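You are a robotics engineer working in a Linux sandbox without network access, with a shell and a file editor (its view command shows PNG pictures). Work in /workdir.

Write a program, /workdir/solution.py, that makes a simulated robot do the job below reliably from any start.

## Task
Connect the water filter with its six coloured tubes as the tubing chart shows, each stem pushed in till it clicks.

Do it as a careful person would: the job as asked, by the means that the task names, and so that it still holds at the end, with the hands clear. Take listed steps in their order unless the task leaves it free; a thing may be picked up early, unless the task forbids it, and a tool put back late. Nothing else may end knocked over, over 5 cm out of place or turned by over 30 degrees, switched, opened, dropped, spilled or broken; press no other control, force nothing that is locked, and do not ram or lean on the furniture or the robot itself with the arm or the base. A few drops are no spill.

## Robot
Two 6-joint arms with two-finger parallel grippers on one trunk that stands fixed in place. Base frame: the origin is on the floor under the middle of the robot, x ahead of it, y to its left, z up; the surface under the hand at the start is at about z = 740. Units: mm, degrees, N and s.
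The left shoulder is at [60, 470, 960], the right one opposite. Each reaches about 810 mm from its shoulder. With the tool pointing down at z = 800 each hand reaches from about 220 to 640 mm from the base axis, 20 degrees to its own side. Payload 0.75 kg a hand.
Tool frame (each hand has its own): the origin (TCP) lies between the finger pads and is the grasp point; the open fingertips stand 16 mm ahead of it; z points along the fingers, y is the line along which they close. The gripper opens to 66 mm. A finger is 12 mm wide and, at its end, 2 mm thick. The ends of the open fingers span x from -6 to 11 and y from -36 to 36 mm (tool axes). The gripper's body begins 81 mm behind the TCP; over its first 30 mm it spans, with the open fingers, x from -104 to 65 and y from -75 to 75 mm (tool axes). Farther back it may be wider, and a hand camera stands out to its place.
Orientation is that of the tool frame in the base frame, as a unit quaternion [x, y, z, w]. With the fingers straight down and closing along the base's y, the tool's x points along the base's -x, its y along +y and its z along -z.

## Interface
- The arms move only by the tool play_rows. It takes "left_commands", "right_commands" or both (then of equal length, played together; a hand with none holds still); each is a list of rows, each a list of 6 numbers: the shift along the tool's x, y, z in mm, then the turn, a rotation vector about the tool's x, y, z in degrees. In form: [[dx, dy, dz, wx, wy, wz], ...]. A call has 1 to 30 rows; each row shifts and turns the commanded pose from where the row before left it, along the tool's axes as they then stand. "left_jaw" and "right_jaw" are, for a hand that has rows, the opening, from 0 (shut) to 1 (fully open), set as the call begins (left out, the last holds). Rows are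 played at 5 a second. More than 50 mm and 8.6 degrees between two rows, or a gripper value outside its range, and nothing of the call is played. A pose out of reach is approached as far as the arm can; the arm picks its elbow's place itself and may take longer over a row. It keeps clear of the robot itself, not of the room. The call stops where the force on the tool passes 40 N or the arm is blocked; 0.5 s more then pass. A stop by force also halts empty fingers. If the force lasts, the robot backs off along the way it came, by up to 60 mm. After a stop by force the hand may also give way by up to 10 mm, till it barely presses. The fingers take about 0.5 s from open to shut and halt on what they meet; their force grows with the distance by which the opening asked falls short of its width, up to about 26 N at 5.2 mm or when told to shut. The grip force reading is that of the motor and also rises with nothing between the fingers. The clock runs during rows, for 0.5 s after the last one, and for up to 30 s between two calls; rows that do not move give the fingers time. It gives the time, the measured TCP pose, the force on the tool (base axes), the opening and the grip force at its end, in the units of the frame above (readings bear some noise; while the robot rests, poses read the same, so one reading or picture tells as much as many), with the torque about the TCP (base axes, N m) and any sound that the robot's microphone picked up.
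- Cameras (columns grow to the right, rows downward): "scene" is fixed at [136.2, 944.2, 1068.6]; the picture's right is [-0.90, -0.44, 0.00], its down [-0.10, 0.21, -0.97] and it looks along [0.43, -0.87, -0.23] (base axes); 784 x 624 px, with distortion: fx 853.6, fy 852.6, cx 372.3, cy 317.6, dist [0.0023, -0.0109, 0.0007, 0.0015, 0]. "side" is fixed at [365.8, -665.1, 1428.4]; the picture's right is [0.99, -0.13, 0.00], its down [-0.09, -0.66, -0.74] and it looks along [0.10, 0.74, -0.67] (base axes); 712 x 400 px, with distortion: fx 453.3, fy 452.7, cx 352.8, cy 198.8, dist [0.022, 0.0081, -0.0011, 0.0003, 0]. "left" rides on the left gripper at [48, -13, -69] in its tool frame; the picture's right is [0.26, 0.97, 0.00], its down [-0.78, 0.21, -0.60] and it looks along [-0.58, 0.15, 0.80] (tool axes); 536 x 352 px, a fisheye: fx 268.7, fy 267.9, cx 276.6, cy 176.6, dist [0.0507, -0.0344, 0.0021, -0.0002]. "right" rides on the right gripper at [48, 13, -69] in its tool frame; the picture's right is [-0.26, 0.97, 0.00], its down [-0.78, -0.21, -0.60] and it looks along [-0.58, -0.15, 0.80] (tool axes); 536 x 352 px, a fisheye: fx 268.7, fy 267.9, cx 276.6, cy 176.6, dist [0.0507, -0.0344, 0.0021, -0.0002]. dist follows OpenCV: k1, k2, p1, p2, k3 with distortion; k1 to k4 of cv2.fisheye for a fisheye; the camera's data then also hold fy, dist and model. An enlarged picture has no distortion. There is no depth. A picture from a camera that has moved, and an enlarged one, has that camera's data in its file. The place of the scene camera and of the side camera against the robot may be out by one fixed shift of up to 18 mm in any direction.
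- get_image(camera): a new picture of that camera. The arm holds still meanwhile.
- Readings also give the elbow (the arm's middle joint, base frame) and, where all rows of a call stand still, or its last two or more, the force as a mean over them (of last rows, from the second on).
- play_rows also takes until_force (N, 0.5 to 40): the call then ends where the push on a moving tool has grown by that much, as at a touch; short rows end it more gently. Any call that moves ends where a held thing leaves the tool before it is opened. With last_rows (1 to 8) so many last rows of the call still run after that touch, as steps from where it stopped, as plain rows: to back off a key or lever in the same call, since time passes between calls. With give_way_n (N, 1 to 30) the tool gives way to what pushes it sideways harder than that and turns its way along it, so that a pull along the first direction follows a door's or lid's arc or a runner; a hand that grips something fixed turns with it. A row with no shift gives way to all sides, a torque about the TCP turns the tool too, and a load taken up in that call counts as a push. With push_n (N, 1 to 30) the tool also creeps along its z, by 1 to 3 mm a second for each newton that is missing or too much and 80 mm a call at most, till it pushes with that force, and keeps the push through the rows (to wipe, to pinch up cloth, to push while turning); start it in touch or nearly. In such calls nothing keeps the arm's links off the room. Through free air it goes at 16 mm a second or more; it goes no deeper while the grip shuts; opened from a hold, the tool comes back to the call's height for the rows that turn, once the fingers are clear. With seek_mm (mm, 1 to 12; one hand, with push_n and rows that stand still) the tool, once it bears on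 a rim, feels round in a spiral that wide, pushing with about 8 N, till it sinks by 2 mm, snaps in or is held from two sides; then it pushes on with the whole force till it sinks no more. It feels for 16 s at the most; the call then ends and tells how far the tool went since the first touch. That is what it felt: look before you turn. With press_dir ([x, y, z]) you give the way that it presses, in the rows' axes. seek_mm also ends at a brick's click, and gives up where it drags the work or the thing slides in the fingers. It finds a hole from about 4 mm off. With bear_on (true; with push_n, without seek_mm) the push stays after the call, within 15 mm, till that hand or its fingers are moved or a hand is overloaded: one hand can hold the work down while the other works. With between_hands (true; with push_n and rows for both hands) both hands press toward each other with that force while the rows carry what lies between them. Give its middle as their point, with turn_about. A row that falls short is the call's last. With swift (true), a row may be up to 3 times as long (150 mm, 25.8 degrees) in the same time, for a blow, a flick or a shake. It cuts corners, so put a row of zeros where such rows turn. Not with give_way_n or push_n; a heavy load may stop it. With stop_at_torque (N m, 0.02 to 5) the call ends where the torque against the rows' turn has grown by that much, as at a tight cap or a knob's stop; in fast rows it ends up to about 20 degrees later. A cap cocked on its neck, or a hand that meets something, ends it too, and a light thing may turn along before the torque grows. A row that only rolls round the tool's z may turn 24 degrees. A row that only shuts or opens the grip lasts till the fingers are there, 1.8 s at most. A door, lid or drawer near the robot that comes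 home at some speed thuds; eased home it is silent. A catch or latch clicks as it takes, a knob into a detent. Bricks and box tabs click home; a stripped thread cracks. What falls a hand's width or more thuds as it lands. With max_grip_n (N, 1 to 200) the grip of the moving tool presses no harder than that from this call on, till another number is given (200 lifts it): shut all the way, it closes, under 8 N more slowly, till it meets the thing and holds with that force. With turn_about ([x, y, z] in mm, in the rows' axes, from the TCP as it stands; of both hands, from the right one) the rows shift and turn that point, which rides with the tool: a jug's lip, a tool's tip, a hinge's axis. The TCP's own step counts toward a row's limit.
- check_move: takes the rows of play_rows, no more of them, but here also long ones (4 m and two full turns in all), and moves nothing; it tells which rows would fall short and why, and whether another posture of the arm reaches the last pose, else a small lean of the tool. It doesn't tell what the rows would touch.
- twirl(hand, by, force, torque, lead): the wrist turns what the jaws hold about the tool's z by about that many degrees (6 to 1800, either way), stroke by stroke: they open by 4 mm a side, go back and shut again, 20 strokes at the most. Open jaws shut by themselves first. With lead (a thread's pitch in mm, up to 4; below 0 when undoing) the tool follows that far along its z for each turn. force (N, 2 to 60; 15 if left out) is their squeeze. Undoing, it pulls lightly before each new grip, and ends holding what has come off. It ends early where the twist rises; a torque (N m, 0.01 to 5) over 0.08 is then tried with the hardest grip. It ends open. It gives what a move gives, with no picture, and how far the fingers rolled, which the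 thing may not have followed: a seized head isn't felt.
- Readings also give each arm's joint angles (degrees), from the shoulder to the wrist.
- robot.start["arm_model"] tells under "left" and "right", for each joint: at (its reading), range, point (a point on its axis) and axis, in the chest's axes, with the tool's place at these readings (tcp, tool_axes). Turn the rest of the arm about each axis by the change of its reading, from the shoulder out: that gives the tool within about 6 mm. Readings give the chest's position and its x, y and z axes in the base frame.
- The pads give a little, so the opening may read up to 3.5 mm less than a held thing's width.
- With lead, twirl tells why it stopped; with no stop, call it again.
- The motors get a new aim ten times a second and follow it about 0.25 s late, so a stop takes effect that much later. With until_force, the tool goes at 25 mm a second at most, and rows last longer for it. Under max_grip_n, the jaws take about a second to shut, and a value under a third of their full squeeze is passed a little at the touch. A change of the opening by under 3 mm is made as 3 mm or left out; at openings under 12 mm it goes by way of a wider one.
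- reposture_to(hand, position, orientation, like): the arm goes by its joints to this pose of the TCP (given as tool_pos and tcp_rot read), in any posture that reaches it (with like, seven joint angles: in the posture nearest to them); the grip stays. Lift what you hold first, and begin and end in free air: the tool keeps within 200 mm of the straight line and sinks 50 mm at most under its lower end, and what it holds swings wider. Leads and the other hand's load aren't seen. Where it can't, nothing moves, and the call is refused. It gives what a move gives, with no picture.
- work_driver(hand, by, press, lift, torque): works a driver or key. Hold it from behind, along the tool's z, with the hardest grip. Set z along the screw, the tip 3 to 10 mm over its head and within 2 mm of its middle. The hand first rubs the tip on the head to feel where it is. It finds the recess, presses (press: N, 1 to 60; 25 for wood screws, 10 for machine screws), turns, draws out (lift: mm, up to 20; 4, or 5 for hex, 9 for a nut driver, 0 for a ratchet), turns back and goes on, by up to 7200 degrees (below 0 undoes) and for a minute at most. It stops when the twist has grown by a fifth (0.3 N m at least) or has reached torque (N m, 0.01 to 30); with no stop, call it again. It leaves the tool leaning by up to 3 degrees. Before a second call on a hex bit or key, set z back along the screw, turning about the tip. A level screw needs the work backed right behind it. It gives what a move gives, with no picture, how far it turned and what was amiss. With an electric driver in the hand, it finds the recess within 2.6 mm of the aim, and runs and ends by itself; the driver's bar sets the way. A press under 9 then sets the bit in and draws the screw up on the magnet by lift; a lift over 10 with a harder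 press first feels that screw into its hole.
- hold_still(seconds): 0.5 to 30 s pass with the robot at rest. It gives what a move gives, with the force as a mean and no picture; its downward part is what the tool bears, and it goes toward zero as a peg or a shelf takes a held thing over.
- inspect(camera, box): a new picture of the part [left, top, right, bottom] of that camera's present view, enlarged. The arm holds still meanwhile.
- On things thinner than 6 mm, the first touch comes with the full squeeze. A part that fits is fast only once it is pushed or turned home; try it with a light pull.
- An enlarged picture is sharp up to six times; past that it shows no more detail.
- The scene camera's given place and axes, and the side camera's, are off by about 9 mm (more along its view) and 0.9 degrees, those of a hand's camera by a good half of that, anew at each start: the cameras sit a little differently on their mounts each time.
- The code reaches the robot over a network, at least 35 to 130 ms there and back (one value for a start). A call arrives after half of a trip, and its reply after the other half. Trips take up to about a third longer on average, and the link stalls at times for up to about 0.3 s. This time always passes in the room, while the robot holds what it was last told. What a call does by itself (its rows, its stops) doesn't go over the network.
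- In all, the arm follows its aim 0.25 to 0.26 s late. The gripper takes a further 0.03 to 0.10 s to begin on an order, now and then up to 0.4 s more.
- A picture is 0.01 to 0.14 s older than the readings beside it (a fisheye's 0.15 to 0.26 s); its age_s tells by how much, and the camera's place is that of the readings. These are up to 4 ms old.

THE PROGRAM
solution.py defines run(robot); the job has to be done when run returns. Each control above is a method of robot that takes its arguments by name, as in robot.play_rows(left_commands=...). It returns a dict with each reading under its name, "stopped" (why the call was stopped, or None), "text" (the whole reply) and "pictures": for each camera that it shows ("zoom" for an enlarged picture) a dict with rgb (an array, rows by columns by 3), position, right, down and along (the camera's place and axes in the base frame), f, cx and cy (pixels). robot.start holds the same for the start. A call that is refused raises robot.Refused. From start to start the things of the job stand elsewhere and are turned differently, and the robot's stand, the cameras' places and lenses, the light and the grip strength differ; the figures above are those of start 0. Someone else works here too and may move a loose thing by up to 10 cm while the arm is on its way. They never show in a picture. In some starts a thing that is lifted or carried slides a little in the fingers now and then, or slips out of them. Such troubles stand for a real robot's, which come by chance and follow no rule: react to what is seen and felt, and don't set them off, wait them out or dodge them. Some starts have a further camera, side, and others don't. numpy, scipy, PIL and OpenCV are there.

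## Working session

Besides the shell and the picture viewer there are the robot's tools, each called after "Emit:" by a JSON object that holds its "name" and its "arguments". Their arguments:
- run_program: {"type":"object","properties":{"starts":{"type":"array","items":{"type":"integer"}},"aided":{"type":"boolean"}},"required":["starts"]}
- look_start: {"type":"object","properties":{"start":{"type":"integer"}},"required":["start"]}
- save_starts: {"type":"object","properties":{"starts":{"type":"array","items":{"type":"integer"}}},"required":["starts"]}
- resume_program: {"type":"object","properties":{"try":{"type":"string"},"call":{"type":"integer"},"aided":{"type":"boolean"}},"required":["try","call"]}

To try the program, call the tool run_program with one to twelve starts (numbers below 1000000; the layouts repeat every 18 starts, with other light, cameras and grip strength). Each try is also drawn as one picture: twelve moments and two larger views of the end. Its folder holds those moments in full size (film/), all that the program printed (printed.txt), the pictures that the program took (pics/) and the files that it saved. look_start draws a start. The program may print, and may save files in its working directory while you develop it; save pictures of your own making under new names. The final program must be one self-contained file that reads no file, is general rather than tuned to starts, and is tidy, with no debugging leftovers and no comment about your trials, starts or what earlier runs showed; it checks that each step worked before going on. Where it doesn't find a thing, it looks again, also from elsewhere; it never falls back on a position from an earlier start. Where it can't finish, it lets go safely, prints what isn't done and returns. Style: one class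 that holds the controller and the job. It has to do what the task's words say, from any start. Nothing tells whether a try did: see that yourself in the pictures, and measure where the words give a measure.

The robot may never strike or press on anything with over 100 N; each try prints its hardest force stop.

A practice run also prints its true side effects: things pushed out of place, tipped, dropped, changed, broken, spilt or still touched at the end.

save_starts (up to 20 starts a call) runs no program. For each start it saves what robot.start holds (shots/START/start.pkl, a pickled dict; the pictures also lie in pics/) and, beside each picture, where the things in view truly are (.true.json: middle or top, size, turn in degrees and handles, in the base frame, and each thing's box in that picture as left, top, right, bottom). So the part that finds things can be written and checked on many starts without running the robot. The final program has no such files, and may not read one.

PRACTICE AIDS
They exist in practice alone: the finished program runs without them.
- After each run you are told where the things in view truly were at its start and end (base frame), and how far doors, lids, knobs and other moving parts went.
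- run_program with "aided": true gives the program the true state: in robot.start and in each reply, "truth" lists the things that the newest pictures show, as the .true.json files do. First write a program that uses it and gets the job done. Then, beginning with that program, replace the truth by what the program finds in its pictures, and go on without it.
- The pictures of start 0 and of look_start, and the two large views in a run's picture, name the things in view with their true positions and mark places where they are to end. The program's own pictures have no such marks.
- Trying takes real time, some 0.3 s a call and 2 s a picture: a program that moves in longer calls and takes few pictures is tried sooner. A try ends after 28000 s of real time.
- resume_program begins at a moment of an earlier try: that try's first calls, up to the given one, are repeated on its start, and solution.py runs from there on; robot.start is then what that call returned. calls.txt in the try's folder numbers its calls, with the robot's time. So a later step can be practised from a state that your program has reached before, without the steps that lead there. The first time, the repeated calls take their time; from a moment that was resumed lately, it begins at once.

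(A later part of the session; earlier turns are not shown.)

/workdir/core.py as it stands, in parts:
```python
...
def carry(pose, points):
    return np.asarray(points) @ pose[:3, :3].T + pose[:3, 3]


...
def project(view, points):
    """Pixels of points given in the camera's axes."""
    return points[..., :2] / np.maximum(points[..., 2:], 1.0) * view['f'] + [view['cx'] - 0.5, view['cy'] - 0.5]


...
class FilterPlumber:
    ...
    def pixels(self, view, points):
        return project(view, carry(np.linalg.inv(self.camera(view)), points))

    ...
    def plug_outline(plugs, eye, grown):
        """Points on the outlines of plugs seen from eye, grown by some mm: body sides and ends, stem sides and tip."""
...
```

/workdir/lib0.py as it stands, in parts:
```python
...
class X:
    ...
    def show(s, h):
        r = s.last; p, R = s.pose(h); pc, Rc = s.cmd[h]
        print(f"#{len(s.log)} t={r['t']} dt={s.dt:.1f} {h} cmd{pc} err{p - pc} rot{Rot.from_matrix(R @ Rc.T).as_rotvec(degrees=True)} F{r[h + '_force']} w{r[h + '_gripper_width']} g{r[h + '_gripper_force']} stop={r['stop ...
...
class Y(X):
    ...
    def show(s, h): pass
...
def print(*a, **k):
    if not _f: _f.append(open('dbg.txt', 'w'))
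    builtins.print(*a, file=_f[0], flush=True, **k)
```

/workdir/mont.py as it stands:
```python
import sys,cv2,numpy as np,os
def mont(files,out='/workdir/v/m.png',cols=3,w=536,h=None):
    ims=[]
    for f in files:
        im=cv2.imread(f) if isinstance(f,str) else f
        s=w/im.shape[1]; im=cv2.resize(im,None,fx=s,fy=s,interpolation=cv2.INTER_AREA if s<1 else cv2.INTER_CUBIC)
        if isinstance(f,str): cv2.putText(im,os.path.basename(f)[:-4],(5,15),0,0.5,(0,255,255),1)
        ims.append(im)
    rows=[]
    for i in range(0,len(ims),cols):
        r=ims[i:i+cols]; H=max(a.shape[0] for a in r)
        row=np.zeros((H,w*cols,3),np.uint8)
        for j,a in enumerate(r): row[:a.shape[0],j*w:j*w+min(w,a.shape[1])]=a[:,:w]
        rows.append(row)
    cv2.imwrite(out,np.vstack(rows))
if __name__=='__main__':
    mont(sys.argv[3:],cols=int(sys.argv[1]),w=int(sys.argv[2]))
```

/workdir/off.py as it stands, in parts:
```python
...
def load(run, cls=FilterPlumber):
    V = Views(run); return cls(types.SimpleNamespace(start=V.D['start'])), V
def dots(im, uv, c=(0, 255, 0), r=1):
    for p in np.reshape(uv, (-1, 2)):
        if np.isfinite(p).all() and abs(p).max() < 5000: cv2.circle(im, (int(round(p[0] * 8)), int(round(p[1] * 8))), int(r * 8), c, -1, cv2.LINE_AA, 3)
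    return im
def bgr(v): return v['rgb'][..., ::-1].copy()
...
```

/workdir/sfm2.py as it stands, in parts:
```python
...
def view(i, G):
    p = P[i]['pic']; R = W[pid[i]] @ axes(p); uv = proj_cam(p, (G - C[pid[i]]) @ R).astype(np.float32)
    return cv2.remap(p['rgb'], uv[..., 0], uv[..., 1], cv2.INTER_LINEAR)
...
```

```bash
cd /workdir && head -105 runs/013_start0/dbg.txt | cut -c1-170
```

```text
fingers left 0.73 -0.1 -2.5 -6.9
cal left 31 0.15 0.37 520.3 420.4 738.0 | 0.0 0.0 -0.1 0.3 -0.1 -0.4 0.0 | 3.8 -0.4 0.6 0.1 0.6 3.1
fingers right 0.75 3.0 -2.5 -0.8
cal right 31 0.08 0.24 518.8 422.0 742.3 | 0.1 0.0 -0.3 -0.1 -0.5 0.7 0.4 | 3.0 -0.2 0.1 0.6 0.3 -4.4
  v22 scan yellow -128.7 -652.5 7.9 -2.6 -1.3 fit 0.84
 plan 10 ('5.0', 'right', '10.0 0.0 0.0')
TAKE right yellow -128.7 -652.5 7.9 10.0 0.0 call 45
  v23 take yellow -129.7 -652.2 9.1 -3.2 -3.1 fit 0.77
  v24 take yellow -129.4 -652.2 8.5 -3.2 -2.5 fit 0.77
      nudge 2.1 1.5 0.1 got 3.7 3.3 0.7  lag 0.16 0.22 0.55 0.00 0.08 0.16 F -8 -6 4
      nudge -1.6 -1.8 -0.6 got -0.3 -1.1 0.1  lag 0.08 2.10 -0.42 0.25 0.32 -0.19 F 7 7 -6
      nudge -1.3 -0.7 -12.7 got 0.4 -0.3 -11.9  lag -0.08 0.13 0.59 -0.13 -0.10 0.22 F -9 -6 3
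      nudge -1.8 -0.4 -0.8 got -2.0 -0.8 -1.5  lag -0.17 0.21 -0.06 0.16 -0.13 -0.34 F 1 -1 4
  v25 held yellow 0.5 0.2 -10.2 -0.3 -10.7 fit 0.59 tip -28.1 0.1 15.4 w 13.7
INSERT right yellow 10 call 58
  v26 held yellow 0.8 0.1 -10.7 -0.3 -10.0 fit 0.49 tip -28.4 -0.0 15.6 w 13.7
  v27 held yellow 0.8 0.1 -10.7 -0.4 -10.3 fit 0.53 tip -28.4 -0.0 15.7 w 13.7
    hole 0.0 0.0 0.4
      nudge 4.9 -0.7 -0.1 got 5.0 -0.7 -0.3 at -6.9 0.2 1.9 lag 0.16 0.41 0.50 0.09 -0.06 -0.05 F -12 -6 2
  v28 held yellow 0.8 0.2 -10.7 -0.4 -10.6 fit 0.56 tip -28.3 -0.0 15.8 w 13.7
    hole 0.0 0.0 0.4
      nudge 2.9 0.1 0.4 got 3.4 -0.2 0.5 at -3.5 0.0 2.2 lag 0.10 0.46 0.38 0.21 0.11 -0.29 F -10 -5 2
  v29 held yellow 0.8 0.2 -10.6 -0.5 -10.8 fit 0.57 tip -28.3 -0.0 15.9 w 13.7
    hole 0.0 -0.1 0.3
      nudge 1.0 0.2 -0.4 got 0.6 0.3 -0.4 at -2.9 0.4 1.9 lag 0.17 0.40 0.48 0.21 0.15 -0.31 F -11 -6 3
  v30 held yellow 0.9 0.2 -10.6 -0.5 -11.1 fit 0.55 tip -28.3 -0.1 16.0 w 13.7
    hole 0.0 -0.1 0.4
      nudge 1.6 -0.2 -0.8 got 1.6 -0.3 -0.2 at -1.2 0.0 1.5 lag 0.21 0.33 0.50 0.09 0.18 0.15 F -10 -6 2
      nudge 0.0 0.1 -0.6 got 0.8 0.1 -1.1 at -0.4 0.1 0.4 lag 0.16 0.47 0.36 0.10 0.13 0.11 F -11 -6 2
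      nudge -0.8 0.0 0.5 got -1.3 -0.2 -0.7 at -1.8 -0.1 -0.3 lag 0.04 2.45 -0.26 -0.11 0.27 0.49 F 6 5 -5
      nudge 0.6 0.2 1.2 got 0.6 1.5 0.8 at -1.1 1.4 0.5 lag 0.04 2.56 0.25 0.22 0.29 -0.20 F 0 -0 -6
      nudge -0.1 -1.3 0.4 got 0.1 -1.6 -0.9 at -1.1 -0.2 -0.3 lag 0.24 2.61 0.06 -0.30 -0.25 0.52 F 6 3 -6
      nudge 1.4 0.2 0.1 got 0.5 -0.9 0.1 at -0.6 -1.1 -0.3 lag 0.09 0.27 0.58 -0.01 -0.25 0.00 F -4 -2 2
      nudge 2.1 1.0 -0.3 got 0.2 0.2 -1.3 at -0.4 -0.9 -1.6 lag 0.14 0.13 1.02 -0.03 -0.38 0.04 F -10 -5 2
      nudge 3.4 0.8 1.0 got 1.2 0.8 0.3 at 0.9 -0.2 -1.3 lag 0.26 0.20 0.89 0.08 0.31 0.14 F -11 -5 7
  v31 held yellow 0.9 0.1 -10.6 -0.6 -11.7 fit 0.53 tip -28.3 -0.1 16.3 w 13.7
      nudge -6.0 0.0 1.0 got -7.1 1.1 -4.2 at -6.3 0.9 -5.4 lag 0.04 2.58 -0.49 -0.10 0.48 0.53 F 10 6 -4
  v32 held yellow 0.7 0.2 -10.4 -0.4 -10.8 fit 0.50 tip -28.2 0.0 15.6 w 13.7
    hole 0.0 -0.0 0.1
      nudge -0.6 -0.6 6.9 got -2.9 -0.5 3.4 at -9.3 0.4 -1.5 lag 0.06 2.73 -0.01 0.19 0.02 -0.09 F 12 9 -6
      nudge 2.3 -0.0 3.5 got 4.7 -0.1 4.3 at -4.6 0.4 2.8 lag 0.14 2.87 0.53 -0.08 0.01 0.21 F -1 0 -8
      nudge -2.4 0.0 -0.8 got -2.9 1.0 0.0 at -7.5 1.3 2.8 lag 0.04 2.72 -0.01 -0.03 -0.11 0.08 F 10 7 -7
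      nudge 0.5 -1.0 -0.8 got -1.0 -1.6 -7.1 at -8.5 -0.2 -4.3 lag 0.21 0.36 0.57 -0.09 -0.09 0.08 F -11 -7 2
      nudge 1.5 0.6 6.3 got 0.9 0.6 5.6 at -7.6 0.4 1.3 lag 0.21 2.79 -0.11 0.05 0.02 0.04 F 9 7 -7
  v33 held yellow 0.7 0.2 -10.4 -0.6 -10.7 fit 0.53 tip -28.2 -0.1 15.6 w 13.7
    hole 0.0 0.0 0.3
      nudge 3.6 0.1 1.0 got 2.1 -0.8 -1.1 at -5.5 -0.6 -0.0 lag 0.24 0.15 0.89 -0.04 -0.09 0.16 F -11 -6 4
      nudge 1.5 0.9 2.2 got 3.5 1.9 3.9 at -1.9 1.3 3.9 lag 0.18 2.85 0.33 0.14 0.22 0.03 F -1 -1 -7
      nudge -2.1 -1.0 -1.7 got 0.4 0.2 0.6 at -1.5 1.5 4.5 lag -0.01 2.76 -0.30 0.05 -0.04 0.11 F 11 6 -6
      nudge -2.5 -1.2 -2.4 got -4.1 -1.5 -3.1 at -5.6 0.1 1.4 lag 0.04 2.58 0.22 0.02 -0.41 -0.06 F 9 6 -6
      nudge 1.6 0.2 0.7 got 0.6 -1.9 -2.7 at -5.0 -1.8 -1.3 lag 0.11 0.51 0.41 -0.06 -0.03 0.15 F -12 -6 2
  v34 held yellow 0.7 0.2 -10.3 -0.6 -10.7 fit 0.54 tip -28.2 -0.1 15.5 w 13.7
    hole 0.0 0.2 0.3
      nudge 2.5 2.3 3.0 got 1.8 1.1 2.4 at -3.2 -0.9 1.2 lag -0.08 2.79 0.44 0.14 0.23 0.17 F -0 -1 -8
      nudge 0.7 1.2 0.6 got 1.6 0.9 0.8 at -1.6 0.0 2.0 lag -0.07 0.33 0.53 -0.24 -0.04 0.16 F -6 -4 3
      nudge -0.9 0.2 -0.2 got -1.0 1.2 -0.1 at -2.6 1.2 1.9 lag -0.07 2.79 -0.09 0.18 0.03 0.17 F 6 4 -6
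      nudge 0.1 -0.9 -0.1 got 0.6 -1.6 0.3 at -2.0 -0.5 2.2 lag 0.03 2.72 -0.03 0.24 -0.02 -0.19 F 10 6 -6
      nudge -0.5 0.7 -0.4 got -0.2 -0.6 -0.5 at -2.2 -1.1 1.7 lag -0.11 0.32 0.05 0.09 -0.03 0.03 F 3 1 5
  v35 held yellow 0.6 0.2 -10.3 -0.6 -10.8 fit 0.55 tip -28.1 -0.1 15.5 w 13.7
    hole 0.0 0.2 0.3
      nudge 1.1 1.1 -0.7 got 1.0 1.0 -1.7 at -1.4 -0.1 -0.0 lag -0.06 0.54 0.25 -0.07 0.32 0.20 F -12 -8 3
      nudge 0.2 0.2 0.9 got 0.4 2.2 0.6 at -0.9 2.1 0.6 lag 0.04 2.88 0.05 0.11 0.21 -0.15 F 4 2 -7
      nudge -0.3 -2.0 0.3 got 0.3 -1.7 1.1 at -0.6 0.4 1.7 lag 0.18 2.84 -0.01 -0.24 0.11 0.36 F 12 8 -6
      nudge -0.6 -0.3 -0.8 got -0.8 -0.4 -0.7 at -1.4 0.0 1.0 lag 0.19 0.37 0.17 -0.28 -0.11 0.42 F 2 3 4
      nudge 1.7 -0.1 -1.2 got 0.3 -0.3 -2.1 at -1.1 -0.3 -1.2 lag 0.23 0.38 0.48 -0.20 0.02 0.30 F -11 -6 3
      nudge 2.6 0.2 0.6 got 0.9 -0.4 0.1 at -0.2 -0.6 -1.1 lag 0.25 0.32 0.64 -0.06 0.26 0.19 F -15 -8 3
      nudge 3.2 0.5 0.5 got 0.2 0.0 -0.2 at -0.1 -0.6 -1.3 lag 0.40 0.15 1.00 -0.08 0.54 0.31 F -21 -11 7
  v36 held yellow 0.6 0.2 -10.2 -0.7 -11.0 fit 0.54 tip -28.1 -0.2 15.6 w 13.7
      nudge -6.0 0.0 1.0 got -7.6 0.5 -6.2 at -7.7 -0.1 -7.5 lag -0.02 2.62 -0.04 -0.28 0.05 0.49 F 11 7 -6
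  v37 held yellow 0.7 0.2 -10.2 -0.7 -9.8 fit 0.48 tip -28.3 -0.2 15.0 w 13.7
    hole 0.0 0.1 0.2
      nudge 0.6 0.4 8.8 got 0.7 1.7 8.0 at -6.9 1.6 1.1 lag -0.02 2.82 -0.31 0.07 0.11 -0.12 F 11 7 -6
      nudge -0.1 -1.3 0.8 got 0.1 -3.0 0.5 at -6.8 -1.4 1.7 lag 0.13 2.78 -0.14 -0.30 0.05 0.30 F 12 8 -6
      nudge -0.2 1.8 0.3 got -0.1 2.7 -4.7 at -6.9 1.3 -3.0 lag -0.01 0.33 0.61 -0.30 -0.19 0.59 F -11 -7 3
      nudge -0.1 -0.9 4.9 got -2.5 -1.3 2.9 at -9.4 0.0 -0.0 lag 0.19 2.65 0.15 -0.04 -0.18 0.13 F 12 8 -6
      nudge 2.4 0.3 2.0 got 3.0 0.3 2.8 at -6.5 0.3 2.8 lag 0.25 2.62 0.62 -0.37 -0.05 0.26 F -2 -0 -6
  v38 held yellow 0.6 0.2 -10.2 -0.8 -9.6 fit 0.55 tip -28.2 -0.2 14.9 w 13.7
    hole 0.0 0.3 0.5
      nudge 2.5 0.2 -0.4 got 1.7 -0.4 -2.6 at -4.8 -0.3 -0.0 lag 0.16 0.19 0.82 -0.13 -0.19 0.02 F -12 -6 2
      nudge 0.8 0.7 2.2 got 1.5 1.5 3.1 at -3.3 1.2 3.1 lag 0.11 2.69 0.50 0.21 0.04 -0.17 F 5 4 -6
      nudge -0.7 -0.9 -0.9 got 0.0 -0.9 -0.2 at -3.3 0.3 2.9 lag 0.13 2.58 0.12 0.11 -0.20 -0.14 F 4 3 -7
      nudge -0.7 0.1 -0.8 got -1.0 -1.0 -2.8 at -4.3 -0.7 0.1 lag -0.05 0.37 0.07 -0.12 -0.14 0.06 F -2 -1 3
      nudge 0.3 1.0 2.1 got -0.7 1.2 0.9 at -5.1 0.5 1.1 lag -0.02 2.79 0.02 0.11 0.05 -0.01 F 8 5 -6
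  v39 held yellow 0.6 0.2 -10.1 -0.8 -9.6 fit 0.55 tip -28.2 -0.1 14.8 w 13.7
    hole 0.0 0.1 0.3
      nudge 2.6 -0.5 0.5 got 3.4 0.3 -0.4 at -1.7 1.0 1.0 lag 0.29 0.48 0.48 -0.30 -0.17 0.44 F -12 -7 2
      nudge -0.8 -0.7 0.8 got 0.6 -1.1 1.7 at -1.1 -0.1 2.6 lag 0.05 2.76 -0.17 0.13 -0.04 -0.00 F 11 7 -6
      nudge -1.4 0.4 -0.8 got -1.2 -0.2 -0.5 at -2.3 -0.3 2.2 lag -0.07 2.71 -0.15 0.07 0.01 0.11 F 12 7 -6
      nudge -0.2 0.6 -0.4 got 0.6 0.4 0.2 at -1.7 0.1 2.4 lag -0.08 0.34 0.57 -0.13 -0.17 0.19 F -11 -7 2
      nudge -0.8 0.2 -0.6 got -0.9 -0.4 -1.0 at -2.6 -0.2 1.4 lag -0.10 0.37 -0.03 -0.20 -0.16 0.40 F -2 -2 2
  v40 held yellow 0.6 0.2 -10.1 -0.8 -9.9 fit 0.55 tip -28.2 -0.2 14.9 w 13.7
    hole 0.0 -0.2 0.3
      nudge 1.4 0.1 -0.4 got 1.0 0.5 -0.7 at -1.7 0.5 0.7 lag 0.13 0.43 0.41 -0.07 0.06 0.25 F -11 -6 3
      nudge 0.5 -0.4 0.2 got 1.1 -0.3 0.4 at -0.5 0.2 1.0 lag 0.12 0.48 0.35 -0.14 0.06 0.22 F -10 -6 1
      nudge 0.8 -0.3 -1.3 got 0.9 -0.0 -1.6 at 0.4 0.2 -0.5 lag 0.11 0.49 0.31 -0.02 0.10 0.06 F -11 -7 2
      nudge 1.1 -0.3 -0.1 got 0.4 0.0 0.1 at 0.7 0.3 -0.4 lag 0.21 0.42 0.36 -0.13 0.26 0.01 F -13 -6 3
      nudge 2.3 -0.4 -0.2 got 0.0 0.0 -0.1 at 0.8 0.3 -0.5 lag 0.29 0.26 0.56 0.21 0.47 -0.08 F -15 -7 4
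  v41 held yellow 0.5 0.2 -10.0 -0.9 -10.9 fit 0.54 tip -28.0 -0.2 15.3 w 13.7
      nudge -6.0 0.0 1.0 got -6.5 0.8 -4.5 at -5.7 1.1 -5.0 lag -0.03 2.55 -0.29 -0.04 0.21 0.08 F 12 7 -5
  v42 held yellow 0.6 0.3 -10.2 -0.8 -9.4 fit 0.51 tip -28.2 -0.1 14.7 w 13.7
    hole 0.0 0.2 0.2
      nudge -1.3 -0.5 6.7 got -1.3 -0.1 4.0 at -6.9 0.8 -0.7 lag -0.07 3.01 -0.60 -0.01 0.31 0.11 F 11 6 -6
      nudge -0.1 -0.4 2.7 got -1.5 -1.2 3.3 at -8.4 -0.5 2.6 lag 0.23 2.68 -0.09 -0.10 0.09 0.29 F 12 8 -5
      nudge 1.4 0.8 -0.6 got 2.5 0.3 -5.5 at -5.9 -0.2 -2.9 lag 0.14 0.33 0.65 -0.26 -0.23 0.33 F -10 -6 3
      nudge -1.1 0.6 4.9 got -3.1 0.6 2.2 at -8.9 0.3 -0.7 lag -0.00 2.93 -0.33 -0.16 0.15 0.11 F 9 5 -7
```

View /workdir/runs/013_start0/film.png

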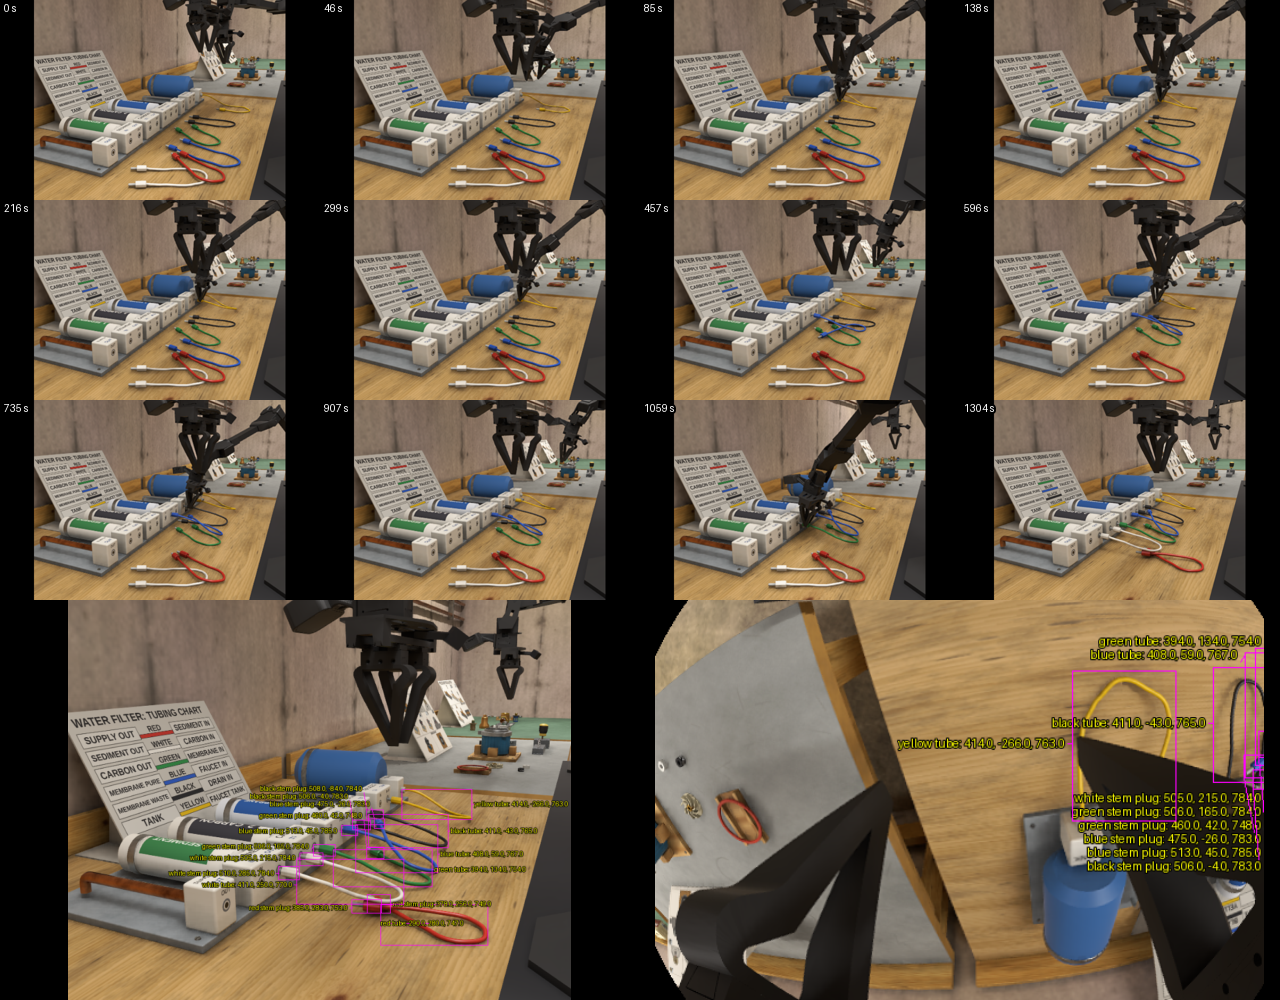

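```bash
cd /workdir && grep -E "push|STOP|RESULT|TAKE|plan|scan" runs/013_start0/dbg.txt | cut -c1-150 | head -120; python3 - <<'E'
import pickle
D=pickle.load(open('/workdir/runs/013_start0/D.pkl','rb'))
ks=set()
for n,k,r in D['calls']: ks|=set(r)
print(ks-set(D['start']))
E
```

```text
  v22 scan yellow -128.7 -652.5 7.9 -2.6 -1.3 fit 0.84
 plan 10 ('5.0', 'right', '10.0 0.0 0.0')
TAKE right yellow -128.7 -652.5 7.9 10.0 0.0 call 45
RESULT yellow 10 False call 215
  v57 scan yellow -77.0 -650.5 7.8 -39.6 -2.2 fit 0.82
 plan 10 ('0.0', 'right', '15.0 0.0 0.0')
TAKE right yellow -77.0 -650.5 7.8 15.0 0.0 call 221
      push -26.6 0.3 10.3 lag 0.3 0.1 0.9 -0.1 0.2 0.5 F -18 -10 7 
      push -25.9 0.9 9.7 lag 0.5 0.0 1.0 -0.1 0.6 0.9 F -24 -11 9 
      push -25.3 1.0 8.6 lag 0.6 0.1 1.1 0.1 1.0 1.0 F -28 -13 10 
      push -25.0 1.1 8.3 lag 0.8 -0.1 1.5 0.2 1.0 1.1 F -31 -14 12 
   STOP 265 stopped in row 3 (right hand): the force on the tool passed its limit at 40 N (the readings are from after the stop); the commanded pose i
      push -24.9 1.1 8.3 lag 0.0 0.0 0.0 0.0 0.0 0.0 F 2 2 6 
RESULT yellow 10 False call 265
  v66 scan blue -111.7 -234.4 7.3 -15.5 -2.7 fit 0.85
  v66 scan blue -91.1 -169.5 7.2 -14.2 -3.1 fit 0.84
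 plan 6 ('13.7', 'left', '10.0 0.0 15.0')
 plan 9 None
TAKE left blue -91.1 -169.5 7.2 10.0 0.0 call 272
      push -26.4 1.5 7.4 lag 0.4 0.0 1.0 -0.1 0.6 0.3 F -20 17 6 
      push -25.5 0.6 5.4 lag 0.5 0.4 0.6 0.1 1.2 0.3 F -25 19 6 
      push -25.0 0.4 4.6 lag 0.7 0.2 0.9 0.0 1.3 0.7 F -27 22 8 
   STOP 346 stopped in row 3 (left hand): the force on the tool passed its limit at 40 N (the readings are from after the stop); the commanded pose is
      push -25.0 0.3 4.6 lag 0.0 0.0 0.0 0.0 0.0 0.0 F -6 6 3 
RESULT blue 6 False call 346
  v80 scan blue -83.6 -278.4 7.0 68.0 -5.8 fit 0.84
  v81 scan blue -84.3 -280.6 7.4 75.2 3.8 fit 0.84
 plan 6 ('5.0', 'left', '15.0 0.0 10.0')
TAKE left blue -84.3 -280.6 7.4 15.0 0.0 call 360
      push -24.6 0.9 8.2 lag 0.3 0.3 1.1 -0.0 0.0 0.1 F -14 14 3 
      push -21.2 1.0 8.3 lag 0.2 0.4 0.9 0.1 0.2 0.0 F -15 14 3 
      push -20.1 1.0 8.2 lag 0.4 0.3 1.1 -0.0 0.5 0.4 F -20 17 5 
      push -19.1 0.9 8.2 lag 0.5 0.1 1.4 0.1 0.6 0.3 F -25 20 8 
      push -18.2 0.7 8.1 lag 0.6 0.0 1.4 0.3 1.1 0.3 F -28 23 11 
   STOP 410 stopped in row 3 (left hand): the force on the tool passed its limit at 40 N (the readings are from after the stop); the commanded pose is
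      push -17.3 0.9 8.6 lag 0.0 0.0 0.0 0.0 0.0 0.0 F -6 5 3 
RESULT blue 6 False call 410
  v92 scan blue -40.9 -445.7 7.5 -43.3 -15.7 fit 0.65
  v94 scan blue -40.6 -442.7 7.2 -49.7 -13.2 fit 0.63
 plan 6 ('7.5', 'left', '20.0 0.0 5.0')
TAKE left blue -40.9 -445.7 7.5 20.0 0.0 call 424
  v99 scan black -56.2 -498.0 7.2 4.3 -3.5 fit 0.76
  v99 scan black -57.5 -465.0 7.4 -12.7 -2.6 fit 0.74
 plan 7 ('10.0', 'right', '15.0 0.0 20.0')
 plan 8 ('0.0', 'right', '15.0 0.0 0.0')
TAKE right black -56.2 -498.0 7.2 15.0 0.0 call 445
RESULT black 8 False call 624
  v134 scan black -30.5 -504.2 7.0 0.5 -5.9 fit 0.74
  v134 scan black -33.5 -424.9 6.5 6.3 -4.0 fit 0.50
  v135 scan black -33.1 -426.3 6.9 3.4 -3.5 fit 0.64
  v135 scan black -29.7 -506.5 7.2 -1.0 -5.0 fit 0.51
 plan 7 ('15.0', 'right', '25.0 0.0 10.0')
 plan 8 ('0.0', 'right', '15.0 0.0 0.0')
TAKE right black -30.5 -504.2 7.0 15.0 0.0 call 633
      push -24.5 0.9 10.5 lag 0.3 0.5 0.4 0.4 0.7 0.2 F -19 -16 5 
      push -23.7 0.7 10.2 lag 0.4 0.3 0.8 0.4 0.7 0.3 F -22 -18 8 
      push -22.2 1.2 10.1 lag 0.6 0.4 0.6 0.3 1.2 0.7 F -26 -21 10 
   STOP 677 stopped in row 3 (right hand): the force on the tool passed its limit at 40 N (the readings are from after the stop); the commanded pose i
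      push -22.2 1.2 10.1 lag 0.0 0.0 0.0 0.0 0.0 0.0 F -1 -0 3 
RESULT black 8 False call 677
  v144 scan black -37.2 -415.4 6.9 12.5 -1.8 fit 0.60
  v145 scan black -36.3 -415.9 7.2 11.7 -2.9 fit 0.75
 plan 7 ('15.0', 'right', '25.0 0.0 10.0')
TAKE right black -36.3 -415.9 7.2 25.0 0.0 call 692
      push -27.3 -1.3 9.1 lag 0.3 0.2 0.9 -0.2 0.2 0.7 F -16 -18 5 
      push -26.5 -1.2 8.2 lag 0.5 0.2 1.2 -0.1 0.2 0.8 F -17 -19 5 
      push -26.3 -0.4 7.3 lag 0.7 0.2 1.1 0.2 0.8 0.9 F -25 -24 8 
      push -25.8 0.0 6.5 lag 0.9 0.2 1.2 0.2 1.1 1.2 F -28 -26 9 
   STOP 735 stopped in row 2 (right hand): the force on the tool passed its limit at 40 N (the readings are from after the stop); the commanded pose i
      push -25.9 -0.1 6.4 lag 0.0 0.0 0.0 0.0 0.0 0.0 F -5 -7 1 
RESULT black 7 False call 735
  v156 scan green -51.9 -324.5 7.6 -35.7 -1.9 fit 0.83
  v156 scan green -91.4 -377.6 7.1 -37.5 -1.9 fit 0.65
 plan 4 ('0.0', 'left', '15.0 0.0 0.0')
 plan 5 ('0.0', 'left', '15.0 0.0 0.0')
TAKE left green -51.9 -324.5 7.6 15.0 0.0 call 742
      push -26.4 -0.9 8.0 lag 0.4 0.3 0.9 0.2 0.7 0.4 F -21 13 7 
      push -25.4 -1.1 7.5 lag 0.6 0.3 0.8 0.5 1.3 0.4 F -24 16 10 
      push -25.3 -1.2 7.0 lag 0.7 0.1 1.3 0.6 1.2 0.5 F -28 17 10 
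   STOP 823 stopped in row 3 (left hand): the force on the tool passed its limit at 40 N (the readings are from after the stop); the commanded pose is
      push -25.2 -1.3 6.8 lag 0.0 0.0 0.0 0.0 0.0 0.0 F 1 -2 5 
RESULT green 4 False call 823
  v174 scan white -105.6 48.6 8.0 28.7 -1.5 fit 0.74
  v174 scan white -71.1 -18.5 7.9 25.4 -2.6 fit 0.74
 plan 2 ('20.7', 'left', '10.0 0.0 0.0')
 plan 3 ('8.8', 'left', '10.0 0.0 0.0')
TAKE left white -71.1 -18.5 7.9 10.0 0.0 call 839
      push -26.3 -0.9 10.4 lag 0.5 -0.0 1.1 0.1 0.6 0.5 F -22 10 8 
      push -25.4 -0.9 9.3 lag 0.7 0.0 1.2 0.1 0.9 0.7 F -24 12 9 
      push -25.1 -1.0 9.3 lag 0.8 -0.1 1.4 0.3 1.2 0.7 F -32 14 11 
      push -24.8 -1.1 8.7 lag 0.9 -0.2 1.8 0.5 1.4 0.8 F -34 16 12 
   STOP 877 stopped in row 2 (left hand): the force on the tool passed its limit at 40 N (the readings are from after the stop); the commanded pose is
      push -24.6 -1.0 8.6 lag 0.0 0.0 0.0 0.0 0.0 0.0 F 1 -1 4 
RESULT white 3 False call 877
  v183 scan white -90.0 -76.4 7.8 42.8 -6.7 fit 0.71
  v185 scan white -89.3 -75.5 7.9 42.7 -6.9 fit 0.70
 plan 2 ('0.0', 'left', '15.0 0.0 0.0')
TAKE left white -90.0 -76.4 7.8 15.0 0.0 call 889
      push -28.0 -0.5 9.0 lag -0.1 -1.1 0.9 0.8 -0.3 -0.7 F -15 6 4 
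      push -26.1 -0.7 9.0 lag -0.0 -1.2 1.1 0.9 -0.2 -0.6 F -19 7 6 
      push -23.7 -0.4 8.9 lag 0.0 -1.2 1.1 0.9 -0.1 -0.6 F -22 9 9 
      push -23.4 -0.5 8.8 lag 0.2 -1.5 1.5 1.0 0.1 -0.5 F -29 10 13 
   STOP 930 stopped in row 3 (left hand): the force on the tool passed its limit at 40 N (the readings are from after the stop); the commanded pose is
      push -23.3 -0.5 8.9 lag 0.0 0.0 0.0 0.0 0.0 0.0 F -2 -1 6 
RESULT white 2 False call 930
  v199 scan red -149.1 -161.4 7.2 -30.2 0.8 fit 0.70
  v199 scan red -141.2 -141.1 7.9 15.0 0.1 fit 0.56
 plan 0 ('10.0', 'left', '10.0 0.0 0.0')
 plan 1 ('21.9', 'left', '10.0 0.0 0.0')
TAKE left red -141.2 -141.1 7.9 10.0 0.0 call 944
  v201 scan red -149.3 -161.2 7.3 -29.9 0.8 fit 0.71
  v201 scan red -141.3 -140.8 7.8 15.6 0.2 fit 0.54
 plan 0 ('9.8', 'left', '10.0 0.0 0.0')
 plan 1 ('21.9', 'left', '10.0 0.0 0.0')
TAKE left red -141.3 -140.8 7.8 10.0 0.0 call 953
  v203 scan red -149.5 -161.0 7.3 -30.5 0.8 fit 0.71
  v203 scan red -141.6 -140.8 7.8 15.5 0.4 fit 0.55
 plan 0 ('9.8', 'left', '10.0 0.0 0.0')
 plan 1 ('22.0', 'left', '10.0 0.0 0.0')
TAKE left red -141.6 -140.8 7.8 10.0 0.0 call 962
{'2.74 times; it has an f, cx and cy of its own', '2.59 times; it has an f, cx and cy of its own', '2.78 times; it has an f, cx and cy of its own', '1.65 times; it has an f, cx and cy of its own', '3.96 times; it has an f, cx and cy of its own', '1.43 times; it has an f, cx and cy of its own', "left joints allow a turn about the tool's z of", '1.67 times; it has an f, cx and cy of its own', '2.13 times; it has an f, cx and cy of its own', '1.64 times; it has an f, cx and cy of its own', '2.61 times; it has an f, cx and cy of its own', "right joints allow a turn about the tool's z of", '3.94 times; it has an f, cx and cy of its own',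 'stopped in row 2 (left hand)', '1.63 times; it has an f, cx and cy of its own', 'stopped in row 2 (right hand)', 'stopped in row 3 (left hand)', '0.81 times; it has an f, cx and cy of its own', 'stops so far', '3.93 times; it has an f, cx and cy of its own', '2.76 times; it has an f, cx and cy of its own', 'left_mean force', '2.57 times; it has an f, cx and cy of its own', '3.95 times; it has an f, cx and cy of its own', 'stopped in row 3 (right hand)', '2.71 times; it has an f, cx and cy of its own', '0.82 times; it has an f, cx and cy of its own', '2.79 times; it has an f, cx and cy of its own', '2.75 times; it has an f, cx and cy of its own', '2.58 times; it has an f, cx and cy of its own', '2.60 times; it has an f, cx and cy of its own', '0.80 times; it has an f, cx and cy of its own', 'right_mean force', '1.88 times; it has an f, cx and cy of its own', '1.71 times; it has an f, cx and cy of its own', '1.62 times; it has an f, cx and cy of its own'}
```

```bash
cd /workdir && ls runs/007_start0; grep -n -i -E "push|^\[" runs/007_start0/dbg.txt runs/007_start0/printed.txt 2>/dev/null | cut -c1-200 | head -30; tail -32 runs/007_start0/solution.py | head -40; python3 - <<'E'
import pickle
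D=pickle.load(open('/workdir/runs/013_start0/D.pkl','rb'))
print(D['calls'][264][2]['text'][-900:])
E
```

```text
P.pkl
calls.txt
dbg.txt
film
film.png
pics
printed.txt
solution.py
runs/007_start0/dbg.txt:2:[([467.0, -9.0, 747.0], -86.0, 90), ([471.0, -75.0, 747.0], -86.0, 90)]
runs/007_start0/dbg.txt:4:[([481.0, 4.0, 748.0], -76.0, 90), ([501.0, -85.0, 786.0], -90.0, 90)]
runs/007_start0/dbg.txt:5:13   push [-2.5  0.3  1.3] e [ 0.2  1.   0.2  0.7  0.4 -0.4] F [0.5, 3.1, -3.8] tau [ 1.1  2.2  0.8  0.3  0.  -0.1] w 13.7 25.8  
runs/007_start0/dbg.txt:6:14   push [-2.5  0.4  1.4] e [ 0.5  0.4  1.2  0.7 -0.   0.2] F [-15.8, -14.1, -4.4] tau [0.  5.8 8.1 1.  4.  0. ] w 13.7 25.9  
runs/007_start0/dbg.txt:7:15   push [-2.3  0.6  1.6] e [0.6 0.1 1.7 1.1 0.2 0.5] F [-22.4, -17.4, -3.0] tau [1.1 6.1 9.9 1.4 5.2 0. ] w 13.7 25.8  
runs/007_start0/dbg.txt:8:[([482.0, 5.0, 748.0], -75.0, 90), ([501.0, -85.0, 787.0], -90.0, 89)]
runs/007_start0/dbg.txt:10:[([484.0, 6.0, 748.0], -77.0, 90), ([500.0, -82.0, 786.0], -90.0, 90)]
runs/007_start0/dbg.txt:11:23   push [-2.7  5.1 -0.2] e [ 0.3 -0.7  0.3  0.6  0.3 -0. ] F [-15.2, -12.5, 2.3] tau [0.6 1.5 5.2 0.7 3.3 0. ] w 13.7 26.0  
runs/007_start0/dbg.txt:12:24   push [-2.5  6.8 -1.3] e [ 0.6 -0.7  0.5  0.8  0.5  0.2] F [-18.1, -15.3, 3.9] tau [0.5 1.3 6.  0.7 4.  0. ] w 13.7 25.9  
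runs/007_start0/dbg.txt:13:25   push [-2.   9.2 -3.4] e [ 1.  -0.5  0.3  1.3  0.9  0.2] F [-23.2, -17.7, 4.3] tau [ 1.5  2.   7.5  1.1  4.9 -0. ] w 13.7 26.4  
runs/007_start0/dbg.txt:14:[([485.0, 6.0, 748.0], -78.0, 90), ([501.0, -76.0, 782.0], -90.0, 89)]
runs/007_start0/dbg.txt:16:[([485.0, 5.0, 748.0], -77.0, 90), ([500.0, -87.0, 785.0], -90.0, 90)]
runs/007_start0/dbg.txt:17:33   push [-1.2  0.3  0. ] e [ 0.2 -0.9  0.6  0.6 -0.3 -0.3] F [-12.0, -12.0, 2.3] tau [-0.5  1.1  4.4  0.3  2.8 -0. ] w 13.7 26.0  
runs/007_start0/dbg.txt:18:34   push [ 1.8  0.7 -0.3] e [ 0.2 -0.9  0.7  0.8 -0.2 -0.3] F [-13.9, -12.8, 2.7] tau [-0.2  1.2  4.9  0.4  3.1 -0. ] w 13.7 25.9  
runs/007_start0/dbg.txt:19:35   push [ 4.5  0.5 -0.4] e [ 0.3 -1.1  1.   0.7 -0.3 -0.2] F [-15.4, -12.5, 2.7] tau [ 0.5  1.4  5.2  0.6  3.3 -0. ] w 13.7 26.3  
runs/007_start0/dbg.txt:20:[([489.0, 7.0, 748.0], -75.0, 90), ([508.0, -85.0, 785.0], -90.0, 89)]
runs/007_start0/dbg.txt:22:[([488.0, 4.0, 748.0], -79.0, 90), ([500.0, -85.0, 788.0], -89.0, 96)]
runs/007_start0/dbg.txt:23:42   push [-3.1  2.1  2.3] e [ 0.1 -1.   0.9  0.5 -0.4 -0.1] F [-14.4, -13.4, 2.6] tau [-0.2  1.4  5.2  0.5  3.3  0. ] w 13.7 26.2  
runs/007_start0/dbg.txt:24:43   push [-2.8  3.9  1. ] e [ 0.4 -1.   1.1  0.7 -0.3  0.1] F [-17.6, -14.7, 3.9] tau [ 0.5  1.2  5.8  0.7  3.8 -0. ] w 13.7 26.0  
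runs/007_start0/dbg.txt:25:44   push [-2.4  5.7  0.1] e [ 0.8 -1.1  1.3  1.1 -0.1  0.2] F [-22.2, -15.7, 4.1] tau [1.9 1.7 6.9 1.1 4.5 0. ] w 13.7 26.0  
runs/007_start0/dbg.txt:26:[([488.0, 3.0, 748.0], -79.0, 90), ([501.0, -79.0, 787.0], -90.0, 95)]
runs/007_start0/dbg.txt:28:[([487.0, 2.0, 748.0], -80.0, 90), ([500.0, -85.0, 784.0], -90.0, 96)]
runs/007_start0/dbg.txt:29:51   push [-2.4  2.1 -2.5] e [ 0.  -0.8  0.5  0.7 -0.  -0.3] F [-12.8, -11.6, 2.7] tau [-0.   1.   4.5  0.4  2.9  0. ] w 13.7 25.7  
runs/007_start0/dbg.txt:30:52   push [-1.6  1.7 -3.6] e [ 0.3 -0.9  0.8  0.8  0.3  0.1] F [-18.5, -17.3, 4.0] tau [-0.4  1.6  6.6  0.6  4.4  0.1] w 13.7 26.1  
runs/007_start0/dbg.txt:31:53   push [-1.3  2.2 -4.3] e [ 0.6 -1.1  1.   1.   0.7  0.3] F [-24.7, -19.9, 6.7] tau [0.9 1.  7.7 1.  5.4 0.1] w 13.8 26.2  
runs/007_start0/dbg.txt:32:[([488.0, 3.0, 748.0], -80.0, 90), ([502.0, -84.0, 783.0], -91.0, 97)]
runs/007_start0/dbg.txt:34:[([490.0, 2.0, 748.0], -82.0, 90), ([499.0, -82.0, 787.0], -90.0, 102)]
runs/007_start0/dbg.txt:35:61   push [-2.9  3.6 -2.1] e [ 0.1 -0.9  0.4  0.5 -0.1  0. ] F [-10.7, -12.4, 1.9] tau [-1.1  1.4  4.5  0.2  2.9 -0. ] w 13.7 25.8  
runs/007_start0/dbg.txt:36:62   push [-2.2  5.5 -2.9] e [ 0.4 -0.9  0.4  1.   0.2  0. ] F [-17.6, -14.6, 3.5] tau [ 0.6  1.4  5.9  0.7  3.8 -0. ] w 13.7 26.0  
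runs/007_start0/dbg.txt:37:63   push [-2.   7.  -4.4] e [ 0.7 -0.8  0.7  1.2  0.4  0.1] F [-20.7, -15.7, 4.4] tau [ 1.4  1.5  6.6  0.9  4.3 -0. ] w 13.7 26.1  
        s.P.append(dict(cam=h, pic=p, read={k: v for k, v in s.last.items() if k not in ('pictures', 'truth')}, truth=r.get('truth'), cmd=dict(s.cmd)))
    def plugs(s, c):
        print([(t['centre'], t['yaw'], t['tilt']) for t in s.last['truth'] if t['name'] == c + ' stem plug'])
    def save(s):
        pickle.dump((s.P, s.r.start.get('arm_model'), s.r.start.get('truth')), open('P.pkl', 'wb'))
import builtins
_f = []
def print(*a, **k):
    if not _f: _f.append(open('dbg.txt', 'w'))
    builtins.print(*a, file=_f[0], flush=True, **k)
def run(robot):
    x = Y(robot); h = 'right'
    E = Rot.from_rotvec([0.5, 1.0, -3.5], degrees=True).as_matrix()
    B = [230, 130, 350, 250]
    lean = 20
    rep = x.rep; x.rep = lambda *a: None
    R = tool_R(4, lean) @ E.T
    g = np.array([465, -77.5, 747.5]) - tool_R(4, lean)[:, 2] * 9 + [0.5, 1, 2.5]
    x.reach(h, g + [0, 0, 45], R, jaw=0.55, tries=2)
    x.reach(h, g + [0, 0, 2], R, tries=2)
    x.move(h, *x.cmd[h], jaw=0, n=4); rep(h, 'shut'); x.shot(h, B); x.plugs('black')
    x.reach(h, g + [0, 0, 50], R, tries=1)
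    R = tool_R(0, lean) @ E.T
    for dy, dz in [(0, 0), (2, 0), (-2, 0), (0, 2), (0, -2), (3.5, 0), (-3.5, 0), (0, 3.5), (0, -3.5)]:
        t = np.array([495, -85.8 + dy, 798.3 + dz])
        x.reach(h, t + [-15, 0, 4], R, tries=1)
        x.reach(h, t + [-4, 0, 0], R, tries=3); rep(h, f'== {dy} {dz}', t - [0, dy, dz]); x.shot(h, B); x.plugs('black')
        for i in range(3):
            x.move(h, x.cmd[h][0] + [4, 0, 0], x.cmd[h][1], n=2, still=1); rep(h, '  push', t - [0, dy, dz])
        x.shot(h, B); x.plugs('black')
        x.move(h, x.cmd[h][0] + [-22, 0, 0], x.cmd[h][1], n=3)
    x.save()
.001, 1.0, 0.0, -0.007]
left_force: [0.5, -0.9, -0.9]
left_torque: [-0.03, 0.01, 0.0]
left_gripper_width: 66.0
left_gripper_force: 0.0
left_joint angles: [9.3, -20.9, 0.0, 119.4, 0.1, 82.3, 9.3]
left_elbow: [9.9, 478.0, 1262.1]
right_tool_pos: [498.7, -219.0, 795.1]
right_tcp_rot: [0.04, 0.989, 0.002, 0.139]
right_force: [2.1, 1.5, 6.2]
right_torque: [0.08, 0.15, -0.01]
right_gripper_width: 13.8
right_gripper_force: 25.8
right_joint angles: [33.3, 35.3, 0.0, 92.4, -14.2, 39.9, 47.9]
right_elbow: [245.2, -348.0, 1170.0]
right joints allow a turn about the tool's z of: [120.0, -220.0]
chest position: [-0.2, 0.1, 959.9]
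chest axes: [[1.0, 0.0001, 0.0003], [-0.0001, 1.0, 0.0], [-0.0003, 0.0, 1.0]]
stops so far: 1, the hardest at 40 N
stopped in row 3 (right hand): the force on the tool passed its limit at 40 N (the readings are from after the stop); the commanded pose is now the measured one
```

```bash
cd /workdir && sed -n '1,5p;255,268p' runs/013_start0/calls.txt; wc -l runs/013_start0/calls.txt; grep -n -B22 -m1 "push -26.6" runs/013_start0/dbg.txt | cut -c1-150
cat > show.py <<'E'
# show.py run cols width view...
from off import *
import sys
run, cols, w = sys.argv[1], int(sys.argv[2]), int(sys.argv[3]); j, V = load(run if '/' in run else glob.glob('runs/' + run + '*')[0]); ims = []
for a in sys.argv[4:]:
    v = V[int(a)]; im = bgr(v); h = v['hand']; j.calibration[h] = v['cal']; j.mount[h] = v['mount']
    for f in v.get('fits', []):
        cam = f['camera']; dots(im, project(v, carry(np.linalg.inv(cam), np.concatenate(j.plug_outline(f['plug'][None], cam[:3, 3], 0), 1))), (255, 0, 255) if f['fit'] > .45 or f['held'] else (255, 255, 0), 1)
    if v.get('hole') is not None:
        t = np.linspace(0, 6.28, 40)
        for r in (8.5, 4): dots(im, j.pixels(v, v['hole'] + r * np.c_[0 * t, np.cos(t), np.sin(t)]))
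    cv2.putText(im, f"{a} {v['tag']} " + ' '.join(f"{f['fit']:.2f}" for f in v.get('fits', [])[:5]), (5, 20), 0, .6, (0, 255, 255), 2); ims.append(im)
mont(ims, cols=cols, w=w)
E
python3 show.py 013 4 480 23 24 25 26 30 31 65 79 91 143 173 182
```

```text
1 1.4 s reposture_to
2 3.6 s reposture_to
3 5.4 s play_rows
4 5.6 s inspect
5 7.2 s play_rows
255 314.2 s play_rows
256 315.7 s play_rows
257 317.2 s play_rows
258 318.7 s play_rows
259 320.1 s play_rows
260 321.6 s play_rows
261 322.8 s play_rows
262 324.0 s play_rows
263 325.3 s play_rows
264 326.5 s play_rows
265 327.6 s play_rows
266 328.8 s play_rows
267 330.7 s play_rows
268 332.5 s play_rows
970 runs/013_start0/calls.txt
211-  v63 held yellow -0.3 0.1 -10.9 -0.3 -16.7 fit 0.55 tip -26.5 -0.0 19.0 w 13.7
212-    hole 0.0 0.1 -0.2
213-      nudge 2.9 1.0 0.9 got 2.8 1.6 0.7 at -4.2 0.9 1.6 lag -0.06 0.44 0.48 0.42 0.03 -0.36 F -10 -6 3
214-      nudge 0.2 -0.6 0.2 got 0.6 -0.9 0.4 at -3.5 -0.0 2.0 lag -0.07 2.63 -0.06 0.27 -0.04 -0.10 F 6 5 -6
215-  v64 held yellow -0.2 0.1 -11.1 -0.3 -16.6 fit 0.57 tip -26.6 -0.0 19.1 w 13.7
216-    hole 0.0 -0.1 -0.1
217-      nudge 0.9 0.1 -0.3 got 1.8 0.3 -0.0 at -1.6 0.5 1.8 lag 0.03 0.47 0.48 -0.27 -0.13 0.35 F -10 -7 3
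218-      nudge -0.9 -0.2 -0.2 got -1.8 -0.6 -1.3 at -3.4 -0.2 0.5 lag -0.28 2.66 0.04 0.10 -0.14 -0.06 F 11 9 -6
219-      nudge 0.9 0.4 1.0 got -0.1 0.8 0.4 at -3.5 0.6 0.9 lag -0.21 2.68 0.58 0.22 -0.12 0.02 F 3 1 -6
220-      nudge 1.0 -0.4 0.6 got 0.9 -0.0 0.8 at -2.6 0.6 1.7 lag -0.06 2.64 0.63 0.30 -0.22 -0.25 F 1 2 -7
221-      nudge 0.1 -0.3 -0.1 got 0.6 -0.3 0.8 at -1.9 0.3 2.5 lag -0.07 2.57 0.60 0.21 -0.23 -0.23 F -1 0 -7
222-  v65 held yellow -0.0 -0.0 -11.0 -0.3 -16.8 fit 0.49 tip -26.8 -0.2 19.2 w 13.7
223-    hole 0.0 -0.0 0.3
224-      nudge 0.6 0.0 -1.4 got 0.6 -0.9 -1.2 at -1.1 -0.8 1.0 lag -0.04 0.37 0.76 -0.24 -0.29 0.09 F -10 -6 4
225-      nudge -0.1 0.9 -0.2 got 0.2 1.9 0.3 at -0.9 1.1 1.3 lag -0.13 0.41 0.55 -0.12 -0.16 0.25 F -9 -8 3
226-      nudge -0.3 -1.0 -0.5 got -0.5 -0.2 -0.6 at -1.4 0.9 0.7 lag 0.03 0.41 0.05 -0.18 -0.30 0.34 F 2 2 5
227-      nudge 0.2 -0.8 0.1 got -0.9 -1.1 -0.5 at -2.3 -0.2 0.2 lag -0.02 2.62 0.09 0.25 -0.12 -0.02 F 6 5 -7
228-      nudge 1.1 0.4 0.6 got 1.1 0.4 0.6 at -1.3 0.1 0.8 lag 0.01 0.37 0.63 0.04 -0.23 -0.09 F -6 -3 3
229-      nudge 1.6 -0.2 -1.0 got 1.1 -0.1 -1.1 at -0.2 0.1 -0.3 lag 0.05 0.34 0.71 0.04 -0.25 -0.04 F -10 -6 2
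230-      nudge 1.7 -0.2 -0.2 got 2.3 -0.2 0.3 at 2.2 -0.1 -0.0 lag 0.01 0.35 0.59 0.06 -0.17 -0.36 F -11 -7 3
231-      nudge 0.8 -0.0 -0.5 got 0.8 0.1 -0.1 at 3.0 0.0 -0.2 lag 0.09 0.32 0.63 -0.19 -0.17 0.32 F -10 -7 5
232-      nudge 1.5 -0.1 -0.3 got 1.1 -0.2 -0.1 at 4.1 -0.1 -0.3 lag 0.11 0.26 0.66 -0.14 -0.07 0.30 F -13 -6 6
233:      push -26.6 0.3 10.3 lag 0.3 0.1 0.9 -0.1 0.2 0.5 F -18 -10 7 
```

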